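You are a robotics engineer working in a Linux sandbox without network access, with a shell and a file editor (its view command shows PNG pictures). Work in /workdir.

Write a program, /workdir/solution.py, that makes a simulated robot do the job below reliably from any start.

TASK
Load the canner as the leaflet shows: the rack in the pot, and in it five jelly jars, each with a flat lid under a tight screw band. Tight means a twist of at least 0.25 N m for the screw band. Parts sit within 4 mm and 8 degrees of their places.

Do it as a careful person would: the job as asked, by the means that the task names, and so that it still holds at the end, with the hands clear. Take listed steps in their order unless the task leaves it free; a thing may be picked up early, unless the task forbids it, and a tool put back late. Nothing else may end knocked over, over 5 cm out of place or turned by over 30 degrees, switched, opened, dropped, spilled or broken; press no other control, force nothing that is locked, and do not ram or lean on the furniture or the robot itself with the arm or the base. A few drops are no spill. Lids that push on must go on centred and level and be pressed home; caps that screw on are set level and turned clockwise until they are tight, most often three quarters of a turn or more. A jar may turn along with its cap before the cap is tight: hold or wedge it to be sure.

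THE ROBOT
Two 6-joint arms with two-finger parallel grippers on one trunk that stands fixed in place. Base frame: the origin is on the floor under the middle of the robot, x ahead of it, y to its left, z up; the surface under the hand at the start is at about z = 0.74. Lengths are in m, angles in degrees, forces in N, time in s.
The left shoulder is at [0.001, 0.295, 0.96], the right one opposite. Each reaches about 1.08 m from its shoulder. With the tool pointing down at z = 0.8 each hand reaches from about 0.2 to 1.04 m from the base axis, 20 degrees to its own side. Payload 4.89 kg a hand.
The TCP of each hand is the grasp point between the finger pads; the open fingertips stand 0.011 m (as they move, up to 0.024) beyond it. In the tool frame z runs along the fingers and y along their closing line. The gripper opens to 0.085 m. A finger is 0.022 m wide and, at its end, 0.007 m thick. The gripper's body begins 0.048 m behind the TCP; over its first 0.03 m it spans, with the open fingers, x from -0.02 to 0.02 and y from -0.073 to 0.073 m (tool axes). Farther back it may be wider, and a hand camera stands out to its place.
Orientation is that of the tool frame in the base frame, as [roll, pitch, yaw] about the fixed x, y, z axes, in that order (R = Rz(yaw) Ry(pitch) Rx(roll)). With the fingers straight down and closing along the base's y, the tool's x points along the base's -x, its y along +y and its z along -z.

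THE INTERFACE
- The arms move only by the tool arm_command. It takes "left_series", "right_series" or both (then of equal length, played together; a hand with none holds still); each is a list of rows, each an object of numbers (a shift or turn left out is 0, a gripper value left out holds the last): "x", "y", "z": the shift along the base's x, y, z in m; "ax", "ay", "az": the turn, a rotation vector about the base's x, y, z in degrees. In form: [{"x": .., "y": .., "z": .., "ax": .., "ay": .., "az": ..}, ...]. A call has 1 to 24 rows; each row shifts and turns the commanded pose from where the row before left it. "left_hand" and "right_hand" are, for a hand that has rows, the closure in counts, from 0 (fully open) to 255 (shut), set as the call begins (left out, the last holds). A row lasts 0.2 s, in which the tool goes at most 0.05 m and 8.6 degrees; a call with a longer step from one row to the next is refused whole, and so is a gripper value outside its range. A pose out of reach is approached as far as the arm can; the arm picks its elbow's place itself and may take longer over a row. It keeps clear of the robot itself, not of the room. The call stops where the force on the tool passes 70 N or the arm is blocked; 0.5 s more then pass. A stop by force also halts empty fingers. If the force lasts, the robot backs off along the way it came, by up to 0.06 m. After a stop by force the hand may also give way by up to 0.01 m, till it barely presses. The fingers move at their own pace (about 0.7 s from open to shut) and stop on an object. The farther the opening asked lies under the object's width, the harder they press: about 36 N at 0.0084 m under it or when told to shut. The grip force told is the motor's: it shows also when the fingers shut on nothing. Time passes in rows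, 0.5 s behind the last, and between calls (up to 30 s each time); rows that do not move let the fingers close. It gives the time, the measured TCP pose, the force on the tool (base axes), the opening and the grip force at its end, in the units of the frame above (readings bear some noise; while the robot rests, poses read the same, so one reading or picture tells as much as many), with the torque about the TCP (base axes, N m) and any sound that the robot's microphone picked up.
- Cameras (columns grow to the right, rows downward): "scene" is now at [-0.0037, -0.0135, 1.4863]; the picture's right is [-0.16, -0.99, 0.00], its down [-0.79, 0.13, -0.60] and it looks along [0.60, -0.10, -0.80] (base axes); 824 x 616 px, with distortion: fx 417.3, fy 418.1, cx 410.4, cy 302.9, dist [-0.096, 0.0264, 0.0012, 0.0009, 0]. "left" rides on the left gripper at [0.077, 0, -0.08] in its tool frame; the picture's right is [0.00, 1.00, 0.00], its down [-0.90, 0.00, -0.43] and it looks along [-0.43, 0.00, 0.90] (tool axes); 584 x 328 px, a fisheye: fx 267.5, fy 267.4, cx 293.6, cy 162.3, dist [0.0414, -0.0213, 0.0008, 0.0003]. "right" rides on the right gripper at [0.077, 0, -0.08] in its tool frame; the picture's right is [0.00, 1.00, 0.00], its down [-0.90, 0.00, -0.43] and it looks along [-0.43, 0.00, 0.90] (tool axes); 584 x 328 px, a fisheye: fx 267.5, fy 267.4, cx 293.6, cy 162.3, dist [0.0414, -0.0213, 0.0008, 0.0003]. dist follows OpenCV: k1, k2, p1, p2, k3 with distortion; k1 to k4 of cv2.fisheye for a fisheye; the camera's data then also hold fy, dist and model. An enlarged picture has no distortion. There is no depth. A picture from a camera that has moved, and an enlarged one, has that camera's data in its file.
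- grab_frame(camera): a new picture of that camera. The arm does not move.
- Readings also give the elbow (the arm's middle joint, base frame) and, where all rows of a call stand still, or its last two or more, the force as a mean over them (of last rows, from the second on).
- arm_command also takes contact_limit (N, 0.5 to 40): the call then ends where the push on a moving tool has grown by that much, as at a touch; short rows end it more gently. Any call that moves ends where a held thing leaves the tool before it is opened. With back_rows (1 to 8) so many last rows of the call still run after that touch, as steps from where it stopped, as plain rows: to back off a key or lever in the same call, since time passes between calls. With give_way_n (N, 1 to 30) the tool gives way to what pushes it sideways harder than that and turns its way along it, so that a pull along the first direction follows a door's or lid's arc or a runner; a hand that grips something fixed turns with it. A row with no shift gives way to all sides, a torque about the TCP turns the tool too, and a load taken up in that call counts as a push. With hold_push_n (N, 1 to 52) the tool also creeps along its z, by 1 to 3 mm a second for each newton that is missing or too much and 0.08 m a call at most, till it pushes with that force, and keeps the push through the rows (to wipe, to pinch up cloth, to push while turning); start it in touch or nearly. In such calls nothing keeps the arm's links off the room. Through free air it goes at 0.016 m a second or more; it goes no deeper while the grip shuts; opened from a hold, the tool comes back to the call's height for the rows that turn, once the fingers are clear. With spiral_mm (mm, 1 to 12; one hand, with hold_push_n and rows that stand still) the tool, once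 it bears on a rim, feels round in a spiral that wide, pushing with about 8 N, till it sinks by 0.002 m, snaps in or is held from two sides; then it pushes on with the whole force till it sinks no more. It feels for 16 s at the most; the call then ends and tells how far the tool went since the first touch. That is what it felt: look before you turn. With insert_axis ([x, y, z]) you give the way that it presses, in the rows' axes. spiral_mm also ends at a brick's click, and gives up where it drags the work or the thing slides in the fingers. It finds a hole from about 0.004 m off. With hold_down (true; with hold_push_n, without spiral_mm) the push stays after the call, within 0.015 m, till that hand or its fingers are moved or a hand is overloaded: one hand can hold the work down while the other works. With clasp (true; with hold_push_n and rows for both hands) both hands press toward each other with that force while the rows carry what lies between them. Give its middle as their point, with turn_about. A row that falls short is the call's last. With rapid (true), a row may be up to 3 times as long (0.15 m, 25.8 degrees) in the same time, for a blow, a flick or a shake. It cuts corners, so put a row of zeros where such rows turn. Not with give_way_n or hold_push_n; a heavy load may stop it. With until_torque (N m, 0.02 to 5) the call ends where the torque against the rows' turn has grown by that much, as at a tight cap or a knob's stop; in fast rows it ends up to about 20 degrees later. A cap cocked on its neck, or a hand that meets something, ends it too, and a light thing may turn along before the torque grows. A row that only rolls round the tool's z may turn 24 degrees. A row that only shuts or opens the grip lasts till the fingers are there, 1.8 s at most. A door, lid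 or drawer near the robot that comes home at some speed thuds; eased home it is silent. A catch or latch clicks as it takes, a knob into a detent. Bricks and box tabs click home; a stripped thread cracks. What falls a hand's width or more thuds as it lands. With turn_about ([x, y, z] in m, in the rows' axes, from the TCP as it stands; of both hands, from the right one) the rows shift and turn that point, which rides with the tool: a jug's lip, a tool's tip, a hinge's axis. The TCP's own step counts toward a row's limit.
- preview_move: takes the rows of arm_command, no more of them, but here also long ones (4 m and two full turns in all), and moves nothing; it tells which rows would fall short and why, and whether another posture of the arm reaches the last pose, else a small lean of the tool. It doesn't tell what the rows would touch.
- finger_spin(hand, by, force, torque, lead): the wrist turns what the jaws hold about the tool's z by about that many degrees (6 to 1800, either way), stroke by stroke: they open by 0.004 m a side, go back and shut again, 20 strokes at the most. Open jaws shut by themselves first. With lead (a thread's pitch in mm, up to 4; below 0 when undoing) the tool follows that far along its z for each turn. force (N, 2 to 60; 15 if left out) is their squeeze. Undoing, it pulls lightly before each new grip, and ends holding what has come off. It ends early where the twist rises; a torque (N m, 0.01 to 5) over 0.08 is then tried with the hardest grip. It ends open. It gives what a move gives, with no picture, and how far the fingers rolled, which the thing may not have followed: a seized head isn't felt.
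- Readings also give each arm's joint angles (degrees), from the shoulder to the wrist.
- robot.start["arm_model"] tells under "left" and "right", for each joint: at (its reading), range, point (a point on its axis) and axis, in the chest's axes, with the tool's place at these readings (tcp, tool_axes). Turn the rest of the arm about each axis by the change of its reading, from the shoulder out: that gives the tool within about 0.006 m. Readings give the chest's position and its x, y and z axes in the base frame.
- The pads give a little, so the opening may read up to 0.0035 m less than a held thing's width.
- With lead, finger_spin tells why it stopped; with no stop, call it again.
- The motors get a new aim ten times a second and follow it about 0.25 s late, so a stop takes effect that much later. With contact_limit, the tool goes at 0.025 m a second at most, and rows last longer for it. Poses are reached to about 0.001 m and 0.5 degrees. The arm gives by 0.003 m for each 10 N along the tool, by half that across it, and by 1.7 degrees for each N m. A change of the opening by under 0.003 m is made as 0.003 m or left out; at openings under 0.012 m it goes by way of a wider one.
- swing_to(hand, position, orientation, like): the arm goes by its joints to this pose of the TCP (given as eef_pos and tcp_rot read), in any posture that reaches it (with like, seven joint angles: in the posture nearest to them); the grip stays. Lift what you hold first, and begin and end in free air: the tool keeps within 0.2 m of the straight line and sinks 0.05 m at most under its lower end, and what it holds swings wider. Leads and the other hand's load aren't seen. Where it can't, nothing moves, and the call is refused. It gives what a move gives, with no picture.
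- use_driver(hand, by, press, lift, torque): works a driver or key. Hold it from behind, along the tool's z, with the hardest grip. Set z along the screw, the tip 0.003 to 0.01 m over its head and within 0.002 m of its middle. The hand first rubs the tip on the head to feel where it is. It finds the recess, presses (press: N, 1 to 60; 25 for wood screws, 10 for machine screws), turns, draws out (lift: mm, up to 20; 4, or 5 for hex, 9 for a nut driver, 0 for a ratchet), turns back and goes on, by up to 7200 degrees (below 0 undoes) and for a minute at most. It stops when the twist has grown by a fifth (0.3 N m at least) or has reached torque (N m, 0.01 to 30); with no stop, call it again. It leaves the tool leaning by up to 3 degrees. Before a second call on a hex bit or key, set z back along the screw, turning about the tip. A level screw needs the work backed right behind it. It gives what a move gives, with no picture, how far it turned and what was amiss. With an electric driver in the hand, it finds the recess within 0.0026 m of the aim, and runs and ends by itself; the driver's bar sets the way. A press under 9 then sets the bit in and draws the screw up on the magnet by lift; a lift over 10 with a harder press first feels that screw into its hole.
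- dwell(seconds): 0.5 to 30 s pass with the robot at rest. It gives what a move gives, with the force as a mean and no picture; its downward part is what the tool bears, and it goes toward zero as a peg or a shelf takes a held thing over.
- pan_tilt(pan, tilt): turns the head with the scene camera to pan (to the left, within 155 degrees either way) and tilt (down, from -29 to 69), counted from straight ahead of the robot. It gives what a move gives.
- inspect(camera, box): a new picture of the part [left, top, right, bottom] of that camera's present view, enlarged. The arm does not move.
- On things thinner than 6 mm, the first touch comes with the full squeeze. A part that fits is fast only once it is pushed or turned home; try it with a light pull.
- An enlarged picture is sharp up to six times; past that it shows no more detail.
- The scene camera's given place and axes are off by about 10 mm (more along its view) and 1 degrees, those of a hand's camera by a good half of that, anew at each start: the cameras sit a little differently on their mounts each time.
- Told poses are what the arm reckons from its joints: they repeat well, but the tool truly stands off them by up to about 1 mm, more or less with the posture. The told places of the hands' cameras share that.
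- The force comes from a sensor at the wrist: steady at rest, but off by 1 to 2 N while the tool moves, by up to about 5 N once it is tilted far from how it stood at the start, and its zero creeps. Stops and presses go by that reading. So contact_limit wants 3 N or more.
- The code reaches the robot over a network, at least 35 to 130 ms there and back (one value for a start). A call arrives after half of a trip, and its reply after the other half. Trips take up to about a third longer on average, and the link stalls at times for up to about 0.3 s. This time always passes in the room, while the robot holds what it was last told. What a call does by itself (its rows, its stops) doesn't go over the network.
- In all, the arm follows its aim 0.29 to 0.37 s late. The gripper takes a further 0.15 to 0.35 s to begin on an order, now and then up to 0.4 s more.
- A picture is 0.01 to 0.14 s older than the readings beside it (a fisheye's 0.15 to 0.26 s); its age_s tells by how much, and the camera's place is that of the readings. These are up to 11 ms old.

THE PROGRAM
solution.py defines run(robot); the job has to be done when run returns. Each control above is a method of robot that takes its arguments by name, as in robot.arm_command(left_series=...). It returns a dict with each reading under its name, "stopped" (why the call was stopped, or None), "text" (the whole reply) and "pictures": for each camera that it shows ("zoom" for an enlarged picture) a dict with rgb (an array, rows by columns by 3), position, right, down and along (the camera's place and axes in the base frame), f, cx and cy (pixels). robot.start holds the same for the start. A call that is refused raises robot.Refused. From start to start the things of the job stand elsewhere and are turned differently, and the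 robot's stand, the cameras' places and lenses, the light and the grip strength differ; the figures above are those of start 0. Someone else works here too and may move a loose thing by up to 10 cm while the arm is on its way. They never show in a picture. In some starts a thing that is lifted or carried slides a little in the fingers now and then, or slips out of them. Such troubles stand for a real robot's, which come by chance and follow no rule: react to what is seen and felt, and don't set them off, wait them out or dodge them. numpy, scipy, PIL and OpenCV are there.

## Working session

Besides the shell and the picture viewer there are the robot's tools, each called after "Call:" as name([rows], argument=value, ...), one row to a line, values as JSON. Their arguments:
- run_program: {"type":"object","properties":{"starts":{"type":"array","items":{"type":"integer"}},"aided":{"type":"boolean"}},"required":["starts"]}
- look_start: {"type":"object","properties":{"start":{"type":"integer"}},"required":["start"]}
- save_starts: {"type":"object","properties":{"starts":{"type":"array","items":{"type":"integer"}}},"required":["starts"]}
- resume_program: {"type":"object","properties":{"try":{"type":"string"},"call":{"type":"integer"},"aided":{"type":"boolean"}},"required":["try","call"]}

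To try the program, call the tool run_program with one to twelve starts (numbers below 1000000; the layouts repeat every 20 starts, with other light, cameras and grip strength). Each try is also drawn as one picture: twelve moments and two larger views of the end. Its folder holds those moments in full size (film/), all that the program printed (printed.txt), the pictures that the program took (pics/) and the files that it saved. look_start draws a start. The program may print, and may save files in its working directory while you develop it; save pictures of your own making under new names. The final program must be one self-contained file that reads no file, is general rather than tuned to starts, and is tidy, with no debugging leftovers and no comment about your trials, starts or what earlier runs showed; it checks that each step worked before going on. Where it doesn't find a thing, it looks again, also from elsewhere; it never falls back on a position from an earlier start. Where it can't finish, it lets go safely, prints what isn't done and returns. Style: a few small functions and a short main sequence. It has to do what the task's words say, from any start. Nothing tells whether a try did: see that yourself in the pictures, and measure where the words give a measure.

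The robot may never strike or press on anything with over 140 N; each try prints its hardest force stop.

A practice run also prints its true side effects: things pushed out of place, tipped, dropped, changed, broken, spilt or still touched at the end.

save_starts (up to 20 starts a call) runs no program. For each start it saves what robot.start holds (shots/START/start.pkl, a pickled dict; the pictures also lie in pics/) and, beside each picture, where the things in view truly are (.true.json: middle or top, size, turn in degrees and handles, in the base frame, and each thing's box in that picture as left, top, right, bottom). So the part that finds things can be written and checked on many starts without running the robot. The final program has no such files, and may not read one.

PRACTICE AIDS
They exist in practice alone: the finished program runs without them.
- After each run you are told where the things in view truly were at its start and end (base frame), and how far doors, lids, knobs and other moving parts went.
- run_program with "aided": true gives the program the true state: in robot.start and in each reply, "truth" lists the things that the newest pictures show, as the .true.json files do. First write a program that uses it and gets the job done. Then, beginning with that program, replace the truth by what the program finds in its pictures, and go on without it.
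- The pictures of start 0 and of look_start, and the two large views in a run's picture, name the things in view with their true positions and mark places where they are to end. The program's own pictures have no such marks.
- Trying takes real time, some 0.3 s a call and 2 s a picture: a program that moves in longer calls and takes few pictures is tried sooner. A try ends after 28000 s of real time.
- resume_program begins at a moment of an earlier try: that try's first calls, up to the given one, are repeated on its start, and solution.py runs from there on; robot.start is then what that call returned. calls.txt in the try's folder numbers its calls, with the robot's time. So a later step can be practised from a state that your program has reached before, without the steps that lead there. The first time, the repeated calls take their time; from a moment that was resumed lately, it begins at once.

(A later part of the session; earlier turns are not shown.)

```bash
cd /workdir; for r in runs/02[145]_start*; do echo -n "$r: "; grep -A1 -h "{'hand': 109}" $r/log.txt | grep -v '^--' | sed -E 's/^ *[0-9]+ +([0-9.]+) .* w ([0-9.]+) ([0-9.]+).*/\2:\3/' | head -10 | tr '\n' ' '; echo; done; grep -E "FAILS|trouble|# plan" runs/025_start29/log.txt | tail -32 | cut -c1-150;  grep -E "FAILS|trouble|# plan" runs/025_start32/log.txt | tail -42 | cut -c1-150
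```

```text
runs/021_start14: 0.0518:17.9 0.0518:18.3 0.0511:18.8 0.0511:18.0 0.0511:18.7 0.0511:18.9 0.0508:18.8 0.0508:18.1 0.0515:17.4 0.0515:17.9 
runs/021_start17: 0.0521:4.7 0.0521:5.2 0.0516:3.6 0.0516:4.4 0.0511:4.9 0.0511:5.1 0.0521:5.2 0.0521:5.1 0.0516:5.3 0.0516:5.7 
runs/021_start3: 0.0512:17.4 0.0512:17.9 0.0515:17.6 0.0515:18.2 0.052:17.9 0.052:17.9 0.052:18.2 0.052:17.9 0.0515:18.0 0.0515:17.5 
runs/024_start1: 0.0519:16.9 0.0519:17.1 0.0507:17.8 0.0507:18.2 0.0507:18.3 0.0507:17.5 0.0519:17.8 0.0511:15.6 0.0519:18.0 0.0519:17.5 
runs/024_start10: 0.0508:18.8 0.0508:18.5 0.0508:18.4 0.0508:18.3 0.0517:17.7 0.0517:17.1 0.0513:17.4 0.0513:17.3 0.0513:18.0 0.0513:18.1 
runs/024_start15: 0.0516:17.1 0.0516:17.4 0.0516:16.5 0.0516:17.1 0.0516:17.5 0.0516:18.4 0.0513:17.7 0.0513:17.1 0.0513:16.9 0.0513:17.1 
runs/024_start17: 0.0521:5.3 0.0521:5.1 0.0521:4.7 0.0521:4.1 0.0521:4.0 0.0521:4.0 0.0521:4.5 0.0521:4.8 0.0516:3.9 0.0516:3.7 
runs/024_start5: 0.0508:17.5 0.0508:17.0 0.0521:16.6 0.0521:17.4 0.0521:17.8 0.0521:17.5 0.0515:17.4 0.0515:16.8 0.0512:17.6 0.0512:16.9 
runs/024_start7: 0.0516:19.9 0.0516:20.4 0.0512:20.5 0.0512:20.6 0.052:20.2 0.052:19.9 0.052:20.8 0.052:20.3 0.052:19.8 0.052:19.9 
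runs/025_start29: 0.0512:16.7 0.0512:17.6 0.0515:17.0 0.0515:18.2 0.0521:17.8 0.0521:17.1 0.0521:17.4 0.0521:17.7 0.0515:17.0 0.0515:17.2 
runs/025_start32: 0.0512:3.5 0.0512:2.6 0.0507:3.1 0.0507:3.4 0.0515:5.0 0.0515:5.0 0.0491:0.1 0.0619:0.1 0.052:4.2 0.052:4.7 
     fit band FAILS near [0.53  0.215 0.756] sup 0.61
  # plan band 4 [0.53  0.215 0.756] [-13.   0.] [-11.   0.]
     fit band FAILS near [0.53  0.215 0.756] sup 0.61
  # trouble place the band does not stay in its place
  # plan band 4 [0.53   0.2125 0.756 ] [-9.  0.] [-11.   0.]
     fit band FAILS near [0.53   0.2125 0.756 ] sup 0.61
  # plan band 4 [0.53  0.215 0.756] [-13.   0.] [-11.   0.]
     fit band FAILS near [0.53  0.215 0.756] sup 0.61
  # plan band 4 [0.53  0.215 0.756] [-18.   0.] [-16.   0.]
     fit band FAILS near [0.53  0.215 0.756] sup 0.62
  # trouble place_again the band does not stay in its place
  # plan band 4 [0.53  0.215 0.756] [-13.   0.] [-11.   0.]
     fit band FAILS near [0.53  0.215 0.756] sup 0.62
  # plan band 4 [0.53  0.215 0.756] [-13.   0.] [-11.   0.]
     fit band FAILS near [0.53  0.215 0.756] sup 0.62
  # plan band 4 [0.53  0.215 0.756] [-13.   0.] [-11.   0.]
     fit band FAILS near [0.53  0.215 0.756] sup 0.61
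  # trouble place_again the band does not stay in its place
  # plan band 4 [0.53  0.215 0.756] [-13.   0.] [-11.   0.]
     fit band FAILS near [0.53  0.215 0.756] sup 0.61
  # plan band 4 [0.53  0.215 0.756] [-13.   0.] [-11.   0.]
     fit band FAILS near [0.53  0.215 0.756] sup 0.61
  # plan band 4 [0.53  0.215 0.756] [-13.   0.] [-11.   0.]
     fit band FAILS near [0.53  0.215 0.756] sup 0.61
  # trouble place_again the band does not stay in its place
  # plan band 4 [0.53   0.2125 0.756 ] [-9.  0.] [-11.   0.]
     fit band FAILS near [0.53   0.2125 0.756 ] sup 0.61
  # plan band 4 [0.53  0.215 0.756] [-13.   0.] [-11.   0.]
     fit band FAILS near [0.53  0.215 0.756] sup 0.63
  # plan band 4 [0.53  0.215 0.756] [-18.   0.] [-16.   0.]
     fit band FAILS near [0.53  0.215 0.756] sup 0.62
  # trouble place_again the band does not stay in its place
  # trouble place the lid does not stay in its place
     fit lid FAILS near [0.859  0.0102 0.834 ] sup 0.31
  # plan lid 3 [ 0.7976 -0.3438  0.764 ] [0. 8.] [-0.  8.]
  # plan lid 4 [ 0.8759 -0.3789  0.764 ] [48.  4.] [51.  4.]
     fit lid FAILS near [ 0.8759 -0.3789  0.764 ] sup 0.30
  # plan lid 4 [ 0.8768 -0.3801  0.764 ] [48.  4.] [51.  4.]
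     fit lid FAILS near [ 0.8768 -0.3801  0.764 ] sup 0.30
  # plan lid 4 [ 0.8756 -0.3792  0.764 ] [48.  4.] [51.  4.]
     fit lid FAILS near [ 0.8756 -0.3792  0.764 ] sup 0.30
  # trouble place the lid does not stay in its place
     fit lid FAILS near [0.8056 0.0852 0.834 ] sup 0.29
  # plan lid 4 [ 0.878  -0.3789  0.764 ] [48.  4.] [51.  4.]
     fit lid FAILS near [ 0.878  -0.3789  0.764 ] sup 0.30
  # plan lid 4 [ 0.8768 -0.3801  0.764 ] [48.  4.] [51.  4.]
     fit lid FAILS near [ 0.8768 -0.3801  0.764 ] sup 0.30
  # plan lid 4 [ 0.8756 -0.3792  0.764 ] [48.  4.] [51.  4.]
     fit lid FAILS near [ 0.8756 -0.3792  0.764 ] sup 0.31
  # trouble place_again the lid does not stay in its place
     fit lid FAILS near [0.8063 0.0849 0.834 ] sup 0.29
  # plan lid 4 [ 0.8759 -0.3789  0.764 ] [48.  4.] [51.  4.]
     fit lid FAILS near [ 0.8759 -0.3789  0.764 ] sup 0.31
  # plan lid 4 [ 0.8768 -0.3801  0.764 ] [48.  4.] [51.  4.]
     fit lid FAILS near [ 0.8768 -0.3801  0.764 ] sup 0.30
  # plan lid 4 [ 0.8756 -0.3792  0.764 ] [48.  4.] [51.  4.]
     fit lid FAILS near [ 0.8756 -0.3792  0.764 ] sup 0.30
  # trouble place_again the lid does not stay in its place
     fit lid FAILS near [0.8057 0.0853 0.834 ] sup 0.29
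  # plan lid 4 [ 0.8759 -0.3789  0.764 ] [48.  4.] [51.  4.]
     fit lid FAILS near [ 0.8759 -0.3789  0.764 ] sup 0.30
  # plan lid 4 [ 0.8768 -0.3801  0.764 ] [48.  4.] [51.  4.]
     fit lid FAILS near [ 0.8768 -0.3801  0.764 ] sup 0.30
  # plan lid 4 [ 0.8756 -0.3792  0.764 ] [48.  4.] [51.  4.]
     fit lid FAILS near [ 0.8756 -0.3792  0.764 ] sup 0.30
  # trouble place_again the lid does not stay in its place
     fit lid FAILS near [0.8057 0.0853 0.834 ] sup 0.28
  # plan lid 4 [ 0.8759 -0.3789  0.764 ] [48.  4.] [51.  4.]
     fit lid FAILS near [ 0.8759 -0.3789  0.764 ] sup 0.30
  # plan lid 4 [ 0.8768 -0.3801  0.764 ] [48.  4.] [51.  4.]
     fit lid FAILS near [ 0.8768 -0.3801  0.764 ] sup 0.30
  # plan lid 4 [ 0.8756 -0.3792  0.764 ] [48.  4.] [51.  4.]
     fit lid FAILS near [ 0.8756 -0.3792  0.764 ] sup 0.30
  # trouble place_again the lid does not stay in its place
```

```bash
cd /workdir/dev; wc -l src/*; cat src/a_head.py src/b_vision.py
```

```text
   53 src/a_head.py
  188 src/b_vision.py
  203 src/c_arm.py
  485 src/d_job.py
  154 src/z_dev.py
 1083 total
"""Load the canner: rack into the pot, five jars into its rings, a lid and a tight band on each."""
import math
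from collections import namedtuple
from contextlib import contextmanager, suppress
from functools import partial

import cv2
import numpy as np
from scipy import ndimage
from scipy.optimize import least_squares
from scipy.spatial.transform import Rotation

UP = np.array([0.0, 0.0, 1.0])
STILL = np.zeros(6)
TRAVEL_Z, HIGH_Z, LOOK_Z, UPRIGHT_REACH, WIDE_OPEN = 0.925, 0.995, 1.0, 0.9, 0.0852
POT_RADIUS, PLATE_IN_POT, KNOB_TOP = 0.127, 0.754, 0.884
DOT_PITCH, SEAT_CIRCLE, RING_HEIGHT = 0.013, 0.078, 0.027

# A band is run down by the fingertips on its top, and tightened where both hands meet.
SCREW_OPENING, SEATED_TCP, THREAD_PITCH, STROKE, RUNNING_PUSH = 0.041, 0.8583, 0.004, 320, 17
MEETING, HOLDER_TILT, TIGHT, DEGREES_PER_NM = np.array([0.6, 0.0, 1.04]), 75, 0.34, 5.5

# A round thing as the cameras see it, by a circle at height z where it waits. That circle stands out by
# each of the tints (weights on log colours) between two radii, on all but `hidden` of 24 sides.
# Seen from near, its edges show with at least the support `plain`.
Kind = namedtuple('Kind', 'name z tints inside outside hidden plain edges')
# An edge: the tint by which its inner side stands out (None for any), its height above the circle,
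# how far it climbs in a turn if it is a thread, and how far from it the two sides are compared.
Edge = namedtuple('Edge', 'radius tint rise pitch gap', defaults=(None, 0, 0, 0.0005))
RED, BLUE, PALE, GOLD = np.array([[1, -1, 0], [-1, 0, 1], [0, 0.5, 0.5], [-12, 18, -6]])
POT = Kind('pot', 0.841, [2.2 * BLUE], 0.11, 0.145, 8, 0.24, [Edge(POT_RADIUS, BLUE)])
RACK = Kind('rack', 0.750, [4 * BLUE], 0.105, 0.135, 4, None, [])
JAR = Kind('jar', 0.807, [2.8 * RED], 0.016, 0.030, 2, 0.33,
           [Edge(*side, rise, THREAD_PITCH) for side in ((0.0247, -PALE), (0.0263, PALE)) for rise in (0, THREAD_PITCH)])
LID = Kind('lid', 0.764, [4 * BLUE, (0, 0, 3)], 0.014, 0.033, 2, 0.43, [Edge(0.0182, -2 * RED), Edge(0.0192, 2 * RED)])
BAND = Kind('band', 0.756, [GOLD], 0.025, 0.040, 2, 0.7, [Edge(0.0215), Edge(0.027), Edge(0.035, GOLD, gap=0.011)])
CAPPED = BAND._replace(name='capped jar')
RING_EDGES = [Edge(0.0305, rise=RING_HEIGHT), Edge(0.0335, rise=RING_HEIGHT)]
BAND_ROUND_LID = [Edge(0.0205, BLUE, rise=0.005, gap=0.004)]

# How a thing is held: the jaws' opening round it and on it; how far its held point lies beyond the TCP
# and above its circle; its top above that circle. In place: its circle's height, how deep it goes in,
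# the push that it takes, and how far off its middle may be. Last, the TCP's height as it is carried.
Grip = namedtuple('Grip', 'opening squeeze depth rise top seated entry push slack travel')
GRIPS = {'rack': Grip(0.060, 0.015, 0.006, 0.121, 0.130, PLATE_IN_POT, 0.087, 4, 0.002, HIGH_Z),
         'jar': Grip(0.072, 0.048, 0.008, -0.010, 0.011, 0.821, 0.029, 4, 0.0025, TRAVEL_Z),
         'lid': Grip(0.062, 0.049, 0.017, -0.001, 0.0, 0.834, 0.004, 4, 0.0015, TRAVEL_Z),
         'band': Grip(0.070, 0.050, 0.014, -0.0045, 0.0, 0.8415, 0.009, 14, math.inf, TRAVEL_Z),
         'capped jar': Grip(0.068, 0.046, 0.011, -0.0045, 0.0, 0.836, 0.029, 4, 0.003, HIGH_Z)}


class Trouble(Exception):
    """A step did not work."""


# ---------------------------------------------------------------- seeing

class View:
    """A picture with its camera's geometry; mount corrects the camera's told pose."""

    def __init__(self, picture, mount=np.zeros(6)):
        told = Rotation.from_matrix(np.column_stack([picture[k] for k in ('right', 'down', 'along')]))
        self.picture, self.logs = picture, np.log(picture['rgb'].astype(np.float32) + 10)
        self.origin = np.array(picture['position']) + told.apply(mount[:3])
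        self.axes = (told * Rotation.from_rotvec(mount[3:])).as_matrix()
        self.focal = np.array([picture['f'], picture.get('fy', picture['f'])])
        self.middle = np.array([picture['cx'], picture['cy']])

    def project(self, points):
        local = (points - self.origin) @ self.axes
        x, y = np.moveaxis(local[..., :2] / np.maximum(local[..., 2:], 1e-3), -1, 0)
        r2, k = x * x + y * y + 1e-12, self.picture.get('dist')
        if self.picture.get('model') == 'fisheye':
            angle = np.arctan(np.sqrt(r2))
            gain = angle * np.polyval([*k[3::-1], 1], angle ** 2) / np.sqrt(r2)
            x, y = x * gain, y * gain
        elif self.picture.get('model'):
            gain = np.polyval([k[4], k[1], k[0], 1], np.minimum(r2, 2.5))
            x, y = (x * gain + 2 * k[2] * x * y + k[3] * (r2 + 2 * x * x),
                    y * gain + 2 * k[3] * x * y + k[2] * (r2 + 2 * y * y))
        return np.stack([x, y], -1) * self.focal + self.middle

    def colours(self, points):
        """Log colours at a 2-D array of points, NaN outside the picture."""
        return cv2.remap(self.logs, self.project(points).astype(np.float32), None, cv2.INTER_LINEAR,
                         borderValue=[math.nan] * 3)

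    def from_above(self, middle, half, step):
        """The level plane through middle as a map: its points and their log colours."""
        ticks = np.arange(-half, half + step / 2, step)
        points = np.stack(np.broadcast_arrays(middle[0] + ticks[:, None], middle[1] + ticks, middle[2]), -1)
        return points, self.colours(points)


def heading(degrees):
    angle = np.radians(degrees)
    return np.stack([np.cos(angle), np.sin(angle), 0 * angle], -1)


def bearing(way):
    return math.degrees(math.atan2(way[1], way[0]))


def apart(a, b):
    return math.hypot(a[0] - b[0], a[1] - b[1])


def at_height(point, z):
    return np.array([point[0], point[1], z])


def spot(view, kind, middle, half):
    """Rough places of things of a kind, best first: circles whose colour stands out on most sides."""
    step = kind.outside / 16
    points, colours = view.from_above(middle, half + kind.outside, step)
    shades = cv2.GaussianBlur(colours, (5, 5), 1) @ np.float32(kind.tints).T
    shades = np.pad(shades, ((16, 16), (16, 16), (0, 0)), constant_values=math.nan)

    def shifted(offset):
        i, j = 16 + np.rint(offset[:2] / step).astype(int)
        return shades[i:i + len(points), j:j + len(points)]

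    contrast = np.nan_to_num([(shifted(way * kind.inside) - shifted(way * kind.outside)).min(-1)
                              for way in heading(np.arange(0, 360, 15))], nan=-1)
    score = np.sort(contrast, 0)[kind.hidden:kind.hidden + 8].mean(0)
    peaks = (score == ndimage.maximum_filter(score, 25)) & (score > LIMIT)
    peaks &= np.linalg.norm(points[..., :2] - middle[:2], axis=-1) < half
    SC[:]=np.sort(score[peaks])[::-1]
    return list(points[peaks][np.argsort(-score[peaks])])
SC=[];LIMIT=1


def edge_support(view, edges, centres, gap, phase=0):
    """How well the edges show round each of the centres, from 0 to 1; a thread begins at the phase."""
    turns = np.arange(60) / 60
    ways, support = heading(phase + 360 * turns), 0
    for edge in edges:
        line = edge.radius * ways + np.outer(edge.rise + edge.pitch * turns, UP)
        inner, outer = (view.colours(centres[:, None] + line + side * max(gap, edge.gap) * ways) for side in (-1, 1))
        step = np.linalg.norm(inner - outer, axis=-1) if edge.tint is None else (inner - outer) @ edge.tint
        support += np.tanh(np.nan_to_num(step).clip(0) / 0.4).mean(1)
    return support / len(edges)


def fit_circle(view, kind, guess, window=0.009, free_height=False):
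    """The exact centre of a round thing near guess, from ever finer grids round the best few matches."""
    sight = (guess - view.origin) / (guess - view.origin)[2]

    def best_fit(phase):
        best, spacing, ticks = guess[None], window / 8, range(-8, 9)
        while spacing > 0.00008:
            steps = [(i, j, 0) + k * sight for i in ticks for j in ticks for k in (ticks[::2] if free_height else [0])]
            centres = np.unique((best[:, None] + np.array(steps) * spacing).reshape(-1, 3).round(6), axis=0)
            support = edge_support(view, kind.edges, centres, spacing, phase)
            best, spacing, ticks = centres[np.argsort(-support)[:8]], spacing / 2, range(-2, 3)
        return support.max(), best[0]

    support, centre = max(map(best_fit, range(0, 360, 45) if kind.edges[0].pitch else [0]), key=lambda fit: fit[0])
    SUP[:]=[support]
    if support < kind.plain:
        raise Trouble(f'the {kind.name} does not show where it should be')
    return centre
SUP=[]


def rack_dots(view, middle):
    """The dark dots on the rack's plate, whose middle is about there."""
    points, colours = view.from_above(middle, 0.125, 0.0005)
    grey = colours[..., :2].mean(-1)
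    dark = np.nan_to_num(cv2.GaussianBlur(grey, (0, 0), 7) - cv2.GaussianBlur(grey, (0, 0), 2.5))
    inside = np.linalg.norm(points - middle, axis=-1) < 0.11
    i, j = np.nonzero((dark == ndimage.maximum_filter(dark, 13)) & (dark > 0.15) & inside)
    shifts = [(after - before) / (4 * dark[i, j] - 2 * after - 2 * before + 1e-9) for before, after in
              ((dark[i - 1, j], dark[i + 1, j]), (dark[i, j - 1], dark[i, j + 1]))]
    return points[i, j] + 0.0005 * np.column_stack([*shifts, 0 * i])


def seats(centre, yaw):
    return centre + SEAT_CIRCLE * heading(yaw + 72 * np.arange(5))


def dot_grid(dots, middle):
    """The dots that lie on one square grid, and their cells in it as complex numbers."""
    grids = np.array([heading(np.array([angle, angle + 90])).T / (DOT_PITCH * scale)
                      for angle in np.arange(0, 90, 0.5) for scale in np.arange(0.95, 1.055, 0.01)])
    waves = np.exp(2j * math.pi * (dots - middle) @ grids).sum(1)
    best = np.abs(waves).sum(1).argmax()
    cells = (dots - middle) @ grids[best] - np.angle(waves[best]) / (2 * math.pi)
    fits = np.abs(cells - cells.round()).max(1) < 0.2
    return dots[fits], cells[fits].round() @ [1, 1j]


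Rack = namedtuple('Rack', 'centre yaw dots pixels')


def fit_rack(view, middle, yaw=None):
    """The rack's centre and a ring's bearing, with its dots in its own axes and in the picture.

    The grid leaves open which dot is the middle: the rings tell, or else the known middle and yaw."""
    candidates = rack_dots(view, middle)
    dots, cells = dot_grid(candidates, middle)
    if len(dots) < 15 + 0.25 * len(candidates):
        raise Trouble('the rack does not show clearly')
    pitch, origin = np.polyfit(cells, dots @ [1, 1j, 0], 1)
    racks = []
    for cell in (i + 1j * j for i in (-1, 0, 1) for j in (-1, 0, 1)):
        for turn in (1, 1j, -1, -1j):
            centre, own = origin + pitch * cell, (cells - cell) / turn * DOT_PITCH
            racks.append(Rack(np.array([centre.real, centre.imag, middle[2]]), np.angle(pitch * turn, deg=True),
                              np.column_stack([own.real, own.imag, 0 * own.real]), view.project(dots)))
    if yaw is None:
        return max(racks, key=lambda r: edge_support(view, RING_EDGES, seats(r.centre, r.yaw), 0.001).sum())
    return min(racks, key=lambda r: np.linalg.norm(seats(r.centre, r.yaw) - seats(middle, yaw)))


def handle_bearing(view, pot):
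    """The line through the pot's two handles: blue bars that stand off its wall."""
    angles = np.arange(0, 360.0)
    bars = pot - 0.015 * UP + np.linspace(-0.028, 0.028, 15)[:, None, None] * heading(angles + 90)
    inner, bar, outer = (view.colours(bars + r * heading(angles)) @ BLUE for r in (0.140, 0.149, 0.158))
    score = np.nan_to_num((bar - np.maximum(inner, outer)).clip(0).mean(0))
    return angles[ndimage.gaussian_filter1d(score[:180] + score[180:], 3, mode='wrap').argmax()]


def fit_mount(sightings):
    """The camera's mount that explains the rack's dots in several (picture, rack) pairs, and the misfit.

    Each picture may be off by a little more, as the arm stands a little off its told pose."""
    first = sightings[0][1]

    def misfits(x):
        centre, turn, slack = np.append(x[6:8], first.centre[2]), Rotation.from_rotvec(x[8] * UP), x[9:].reshape(-1, 6)
        errors = [View(picture, x[:6] + off).project(centre + turn.apply(rack.dots)) - rack.pixels
                  for (picture, rack), off in zip(sightings, slack)]
        return np.concatenate([*errors, np.vstack([slack, x[:6] / 8]) * np.repeat([200, 50], 3)], axis=None)

    guess = [*np.zeros(6), *first.centre[:2], math.radians(first.yaw), *np.zeros(6 * len(sightings))]
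    x = least_squares(misfits, guess, loss='soft_l1', f_scale=0.5, x_scale=0.01, max_nfev=30).x
    FIT[:]=x
    return x[:6], np.abs(x[9:].reshape(-1, 6)[:, :3]).max()
FIT=[]
```

```bash
cd /workdir/dev; cat src/c_arm.py
```

```text
# ---------------------------------------------------------------- moving

def tool_axes(yaw, tilt):
    """Fingers down; at yaw 0 the camera is on the robot's side, and tilt leans the tips toward the yaw."""
    return Rotation.from_euler('ZY', [yaw, 180 - tilt], degrees=True)


class Arm:
    """One arm with its camera. Each move is reckoned from the measured pose."""

    def __init__(self, robot, side):
        self.robot, self.side, self.reply = robot, side, robot.start
        self.sign = 1 if side == 'left' else -1
        self.shoulder = np.array([0.06, 0.42 * self.sign, 0.96])
        self.mount, self.commanded = np.zeros(6), self.axes
        height, width, _ = robot.start['pictures'][side]['rgb'].shape
        self.zoom_box = [width // 2 - 120, height - 240, width // 2 + 120, height]

    def reading(self, name):
        return np.array(self.reply[f'{self.side}_{name}'])

    @property
    def tcp(self):
        return self.reading('eef_pos')

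    @property
    def axes(self):
        return Rotation.from_euler('xyz', self.reading('tcp_rot'), degrees=True)

    def azimuth(self, point):
        """The direction of the arm's plane with the hand there; the wrist turns half a turn either way of it."""
        return bearing(point - self.shoulder) + self.sign * math.degrees(math.asin(0.134 / apart(point, self.shoulder)))

    def stance(self):
        """The tool's yaw, counted as the wrist is wound, and its tilt."""
        _, jaws, fingers = self.axes.as_matrix().T
        plane = self.azimuth(self.tcp)
        yaw = plane + (bearing(jaws) - 90 - plane + 180) % 360 - 180
        return yaw, math.degrees(math.asin(fingers @ heading(yaw)))

    def reaches(self, tcp, axes):
        fingers = axes.apply(UP)
        wrist = tcp - 0.242 * fingers
        across = heading(self.azimuth(wrist) + 90)
        link = np.cross(fingers, across)
        return np.linalg.norm(wrist - 0.1 * link / np.linalg.norm(link) + 0.134 * self.sign * across - self.shoulder) < 0.803

    def send(self, rows, opening=None, **options):
        """Play rows of (shift, turn); True if the call ran to its end."""
        if opening is not None:
            options[f'{self.side}_hand'] = round((WIDE_OPEN - opening) / 0.000333)
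        series = [dict(zip(('x', 'y', 'z', 'ax', 'ay', 'az'), map(float, row))) for row in rows]
        try:
            self.reply = self.robot.arm_command(**{f'{self.side}_series': series}, **options)
        except self.robot.Refused as refusal:
            raise Trouble(f'a move was refused ({refusal})') from None
        for row in rows:
            self.commanded = Rotation.from_rotvec(row[3:], degrees=True) * self.commanded
        if self.reply['stopped']:
            self.commanded = self.axes
        return not self.reply['stopped']

    def rows_to(self, points, stance, pace):
        """Rows along straight lines through the points, turning evenly to the stance on the way."""
        path, start = np.array([self.tcp, *points]), np.array(self.stance())
        lengths = np.cumsum([0, *np.linalg.norm(np.diff(path, axis=0), axis=1) + 1e-9])
        count = math.ceil(max(lengths[-1] / pace, np.linalg.norm(stance - start) / 8))
        rows, place, axes = [], self.tcp, self.axes
        for share in np.arange(1, count + 1) / count:
            new_place = np.array([np.interp(share * lengths[-1], lengths, column) for column in path.T])
            new_axes = tool_axes(*(start + share * (stance - start)))
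            turn = (new_axes * axes.inv()).as_rotvec(degrees=True)
            rows.append(np.append(new_place - place, turn * min(1, 8.5 / (np.linalg.norm(turn) + 1e-9))))
            place, axes = new_place, new_axes
        return rows

    def move(self, *points, stance=None, pace=0.045, **options):
        """Go through the points and come to rest; False if the move was stopped."""
        rows = self.rows_to(points, stance or self.stance(), pace) + [STILL]
        return all(self.send(rows[i:i + 24], **options) for i in range(0, len(rows), 24))

    def go(self, *points, **options):
        """A move through free air, which has to arrive."""
        for _ in range(4):
            self.move(*points, **options)
            if np.linalg.norm(self.tcp - points[-1]) < 0.005:
                return
            if np.linalg.norm(self.reading('force')) > 30:
                break
            points = points[-1:]
        raise Trouble(f'the {self.side} hand is held up on its way')

    def rise(self, z=TRAVEL_Z):
        if self.tcp[2] < z - 0.008:
            self.go(self.within_reach(at_height(self.tcp, z), self.stance()))

    def touch(self, point, limit=4, pace=0.005):
        """Go slowly down to the point, or till the hand meets something; the height left."""
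        self.move(at_height(point, self.tcp[2] - 0.001), point, pace=pace, contact_limit=limit)
        return self.tcp[2] - point[2]

    def roll(self, degrees, step, lead=0.0):
        """Turn the upright tool on the spot, sinking by the lead for each turn; False if it was stopped."""
        count = math.ceil(abs(degrees) / step)
        row = np.append(lead / 360 * UP, self.commanded.apply(-UP)) * degrees / count
        return self.send([row] * count)

    def jaws(self, opening):
        self.send([STILL], opening)

    def park(self):
        home = np.array([0.45, 0.42 * self.sign, 1.1])
        if np.linalg.norm(self.tcp - home) > 0.01:
            self.rise()
            self.go(home, stance=(0, 0))

    def within_reach(self, point, stance):
        while not self.reaches(point, tool_axes(*stance)):
            point = point - 0.003 * heading(bearing(point - self.shoulder))
        return point

    def look(self, zoom=False):
        if zoom:
            return View(self.robot.inspect(camera=self.side, box=self.zoom_box)['pictures']['zoom'], self.mount)
        return View(self.robot.grab_frame(camera=self.side)['pictures'][self.side], self.mount)

    def look_from(self, point, z, turn=0, zoom=False):
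        """A picture from above the point, or from as near to it as the arm reaches."""
        stance = self.azimuth(point) + turn, 0
        self.rise()
        self.go(self.within_reach(at_height(point, z), stance), stance=stance)
        return self.look(zoom)


def park(arms):
    for arm in arms:
        arm.park()


def share_out(arms, goal, source=None):
    """The arm with the shorter reach to a goal and above all to the source, and the other, which makes room."""
    def reach(arm):
        return max(apart(goal, arm.shoulder), 0 if source is None else apart(source, arm.shoulder) + 0.12)

    chosen, other = sorted(arms, key=reach)
    other.park()
    return chosen, other


# ---------------------------------------------------------------- planning

def fingertips(opening):
    """How far the fingertips stand beyond the TCP."""
    return np.interp(opening, [0.02, 0.045, 0.058, 0.085], [0.024, 0.021, 0.019, 0.011])


def hand_outline(opening):
    """Outer points of the fingers, the camera, the box opposite to it and the wrist, in tool axes."""
    fingers = [(i * half, j * (opening / 2 + out), fingertips(opening) - back) for i in (-1, 0, 1) for j in (-1, 1)
               for half, out, back in ((0.011, 0.008, 0), (0.011, 0.011, 0.02), (0.014, 0.02, 0.038), (0.02, 0.032, 0.06))]
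    camera = [(x, y, -0.073) for x in (0.06, 0.078, 0.095) for y in (-0.02, 0, 0.02)]
    box = [(-0.056, y, -0.085) for y in (-0.03, -0.015, 0, 0.015, 0.03)]
    return np.vstack([fingers, camera, box, 0.06 * heading(np.arange(0, 360, 45)) - 0.22 * UP])


def clearance(points, obstacles):
    """The least room between points and upright tubes (x, y, inner radius, outer radius, top)."""
    x, y, inner, outer, top = np.array(obstacles).T
    distance = np.hypot(points[:, :1] - x, points[:, 1:2] - y)
    return np.max([distance - outer, inner - distance, points[:, 2:] - top], axis=0).min()


def tcp_for(centre, grip, stance):
    """Where the TCP is when it holds a thing whose circle is at centre."""
    return centre + grip.rise * UP - tool_axes(*stance).apply(grip.depth * UP)


def best_yaw(arm, centre, grip, obstacles, tilt, like):
    """(room, yaw) for the roomiest yaw in reach at this tilt, among equals the nearest to like."""
    options = [(-1, -1, like)]
    for yaw in arm.azimuth(centre) + np.arange(-165, 166, 5):
        axes, tcp = tool_axes(yaw, tilt), tcp_for(centre, grip, (yaw, tilt))
        if arm.reaches(at_height(tcp, grip.travel), axes):
            room = clearance(tcp + axes.apply(hand_outline(grip.opening)), obstacles)
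            options.append((min(room, 0.012) - 1e-5 * abs(yaw - like), room, yaw))
    return max(options)[1:]


def plan_carry(arm, grip, source, near_source, target, near_target):
    """Stances to take a thing and to set it down, with the least tilt that leaves room at both ends."""
    plans = []
    for tilt in (0, 4, -4, 8, -8, 11, -11, 14, -14, 17, -17, 20):
        room_there, yaw_there = best_yaw(arm, target, grip, near_target, tilt, arm.stance()[0])
        room_here, yaw_here = best_yaw(arm, source, grip, near_source, tilt, yaw_there)
        plans.append((min(room_here, room_there), (yaw_here, tilt), (yaw_there, tilt)))
        if plans[-1][0] > 0.006:
            break
    room, taking, setting = max(plans)
    if room < -0.004:
        raise Trouble('there is no room for the hand')
    return taking, setting
```

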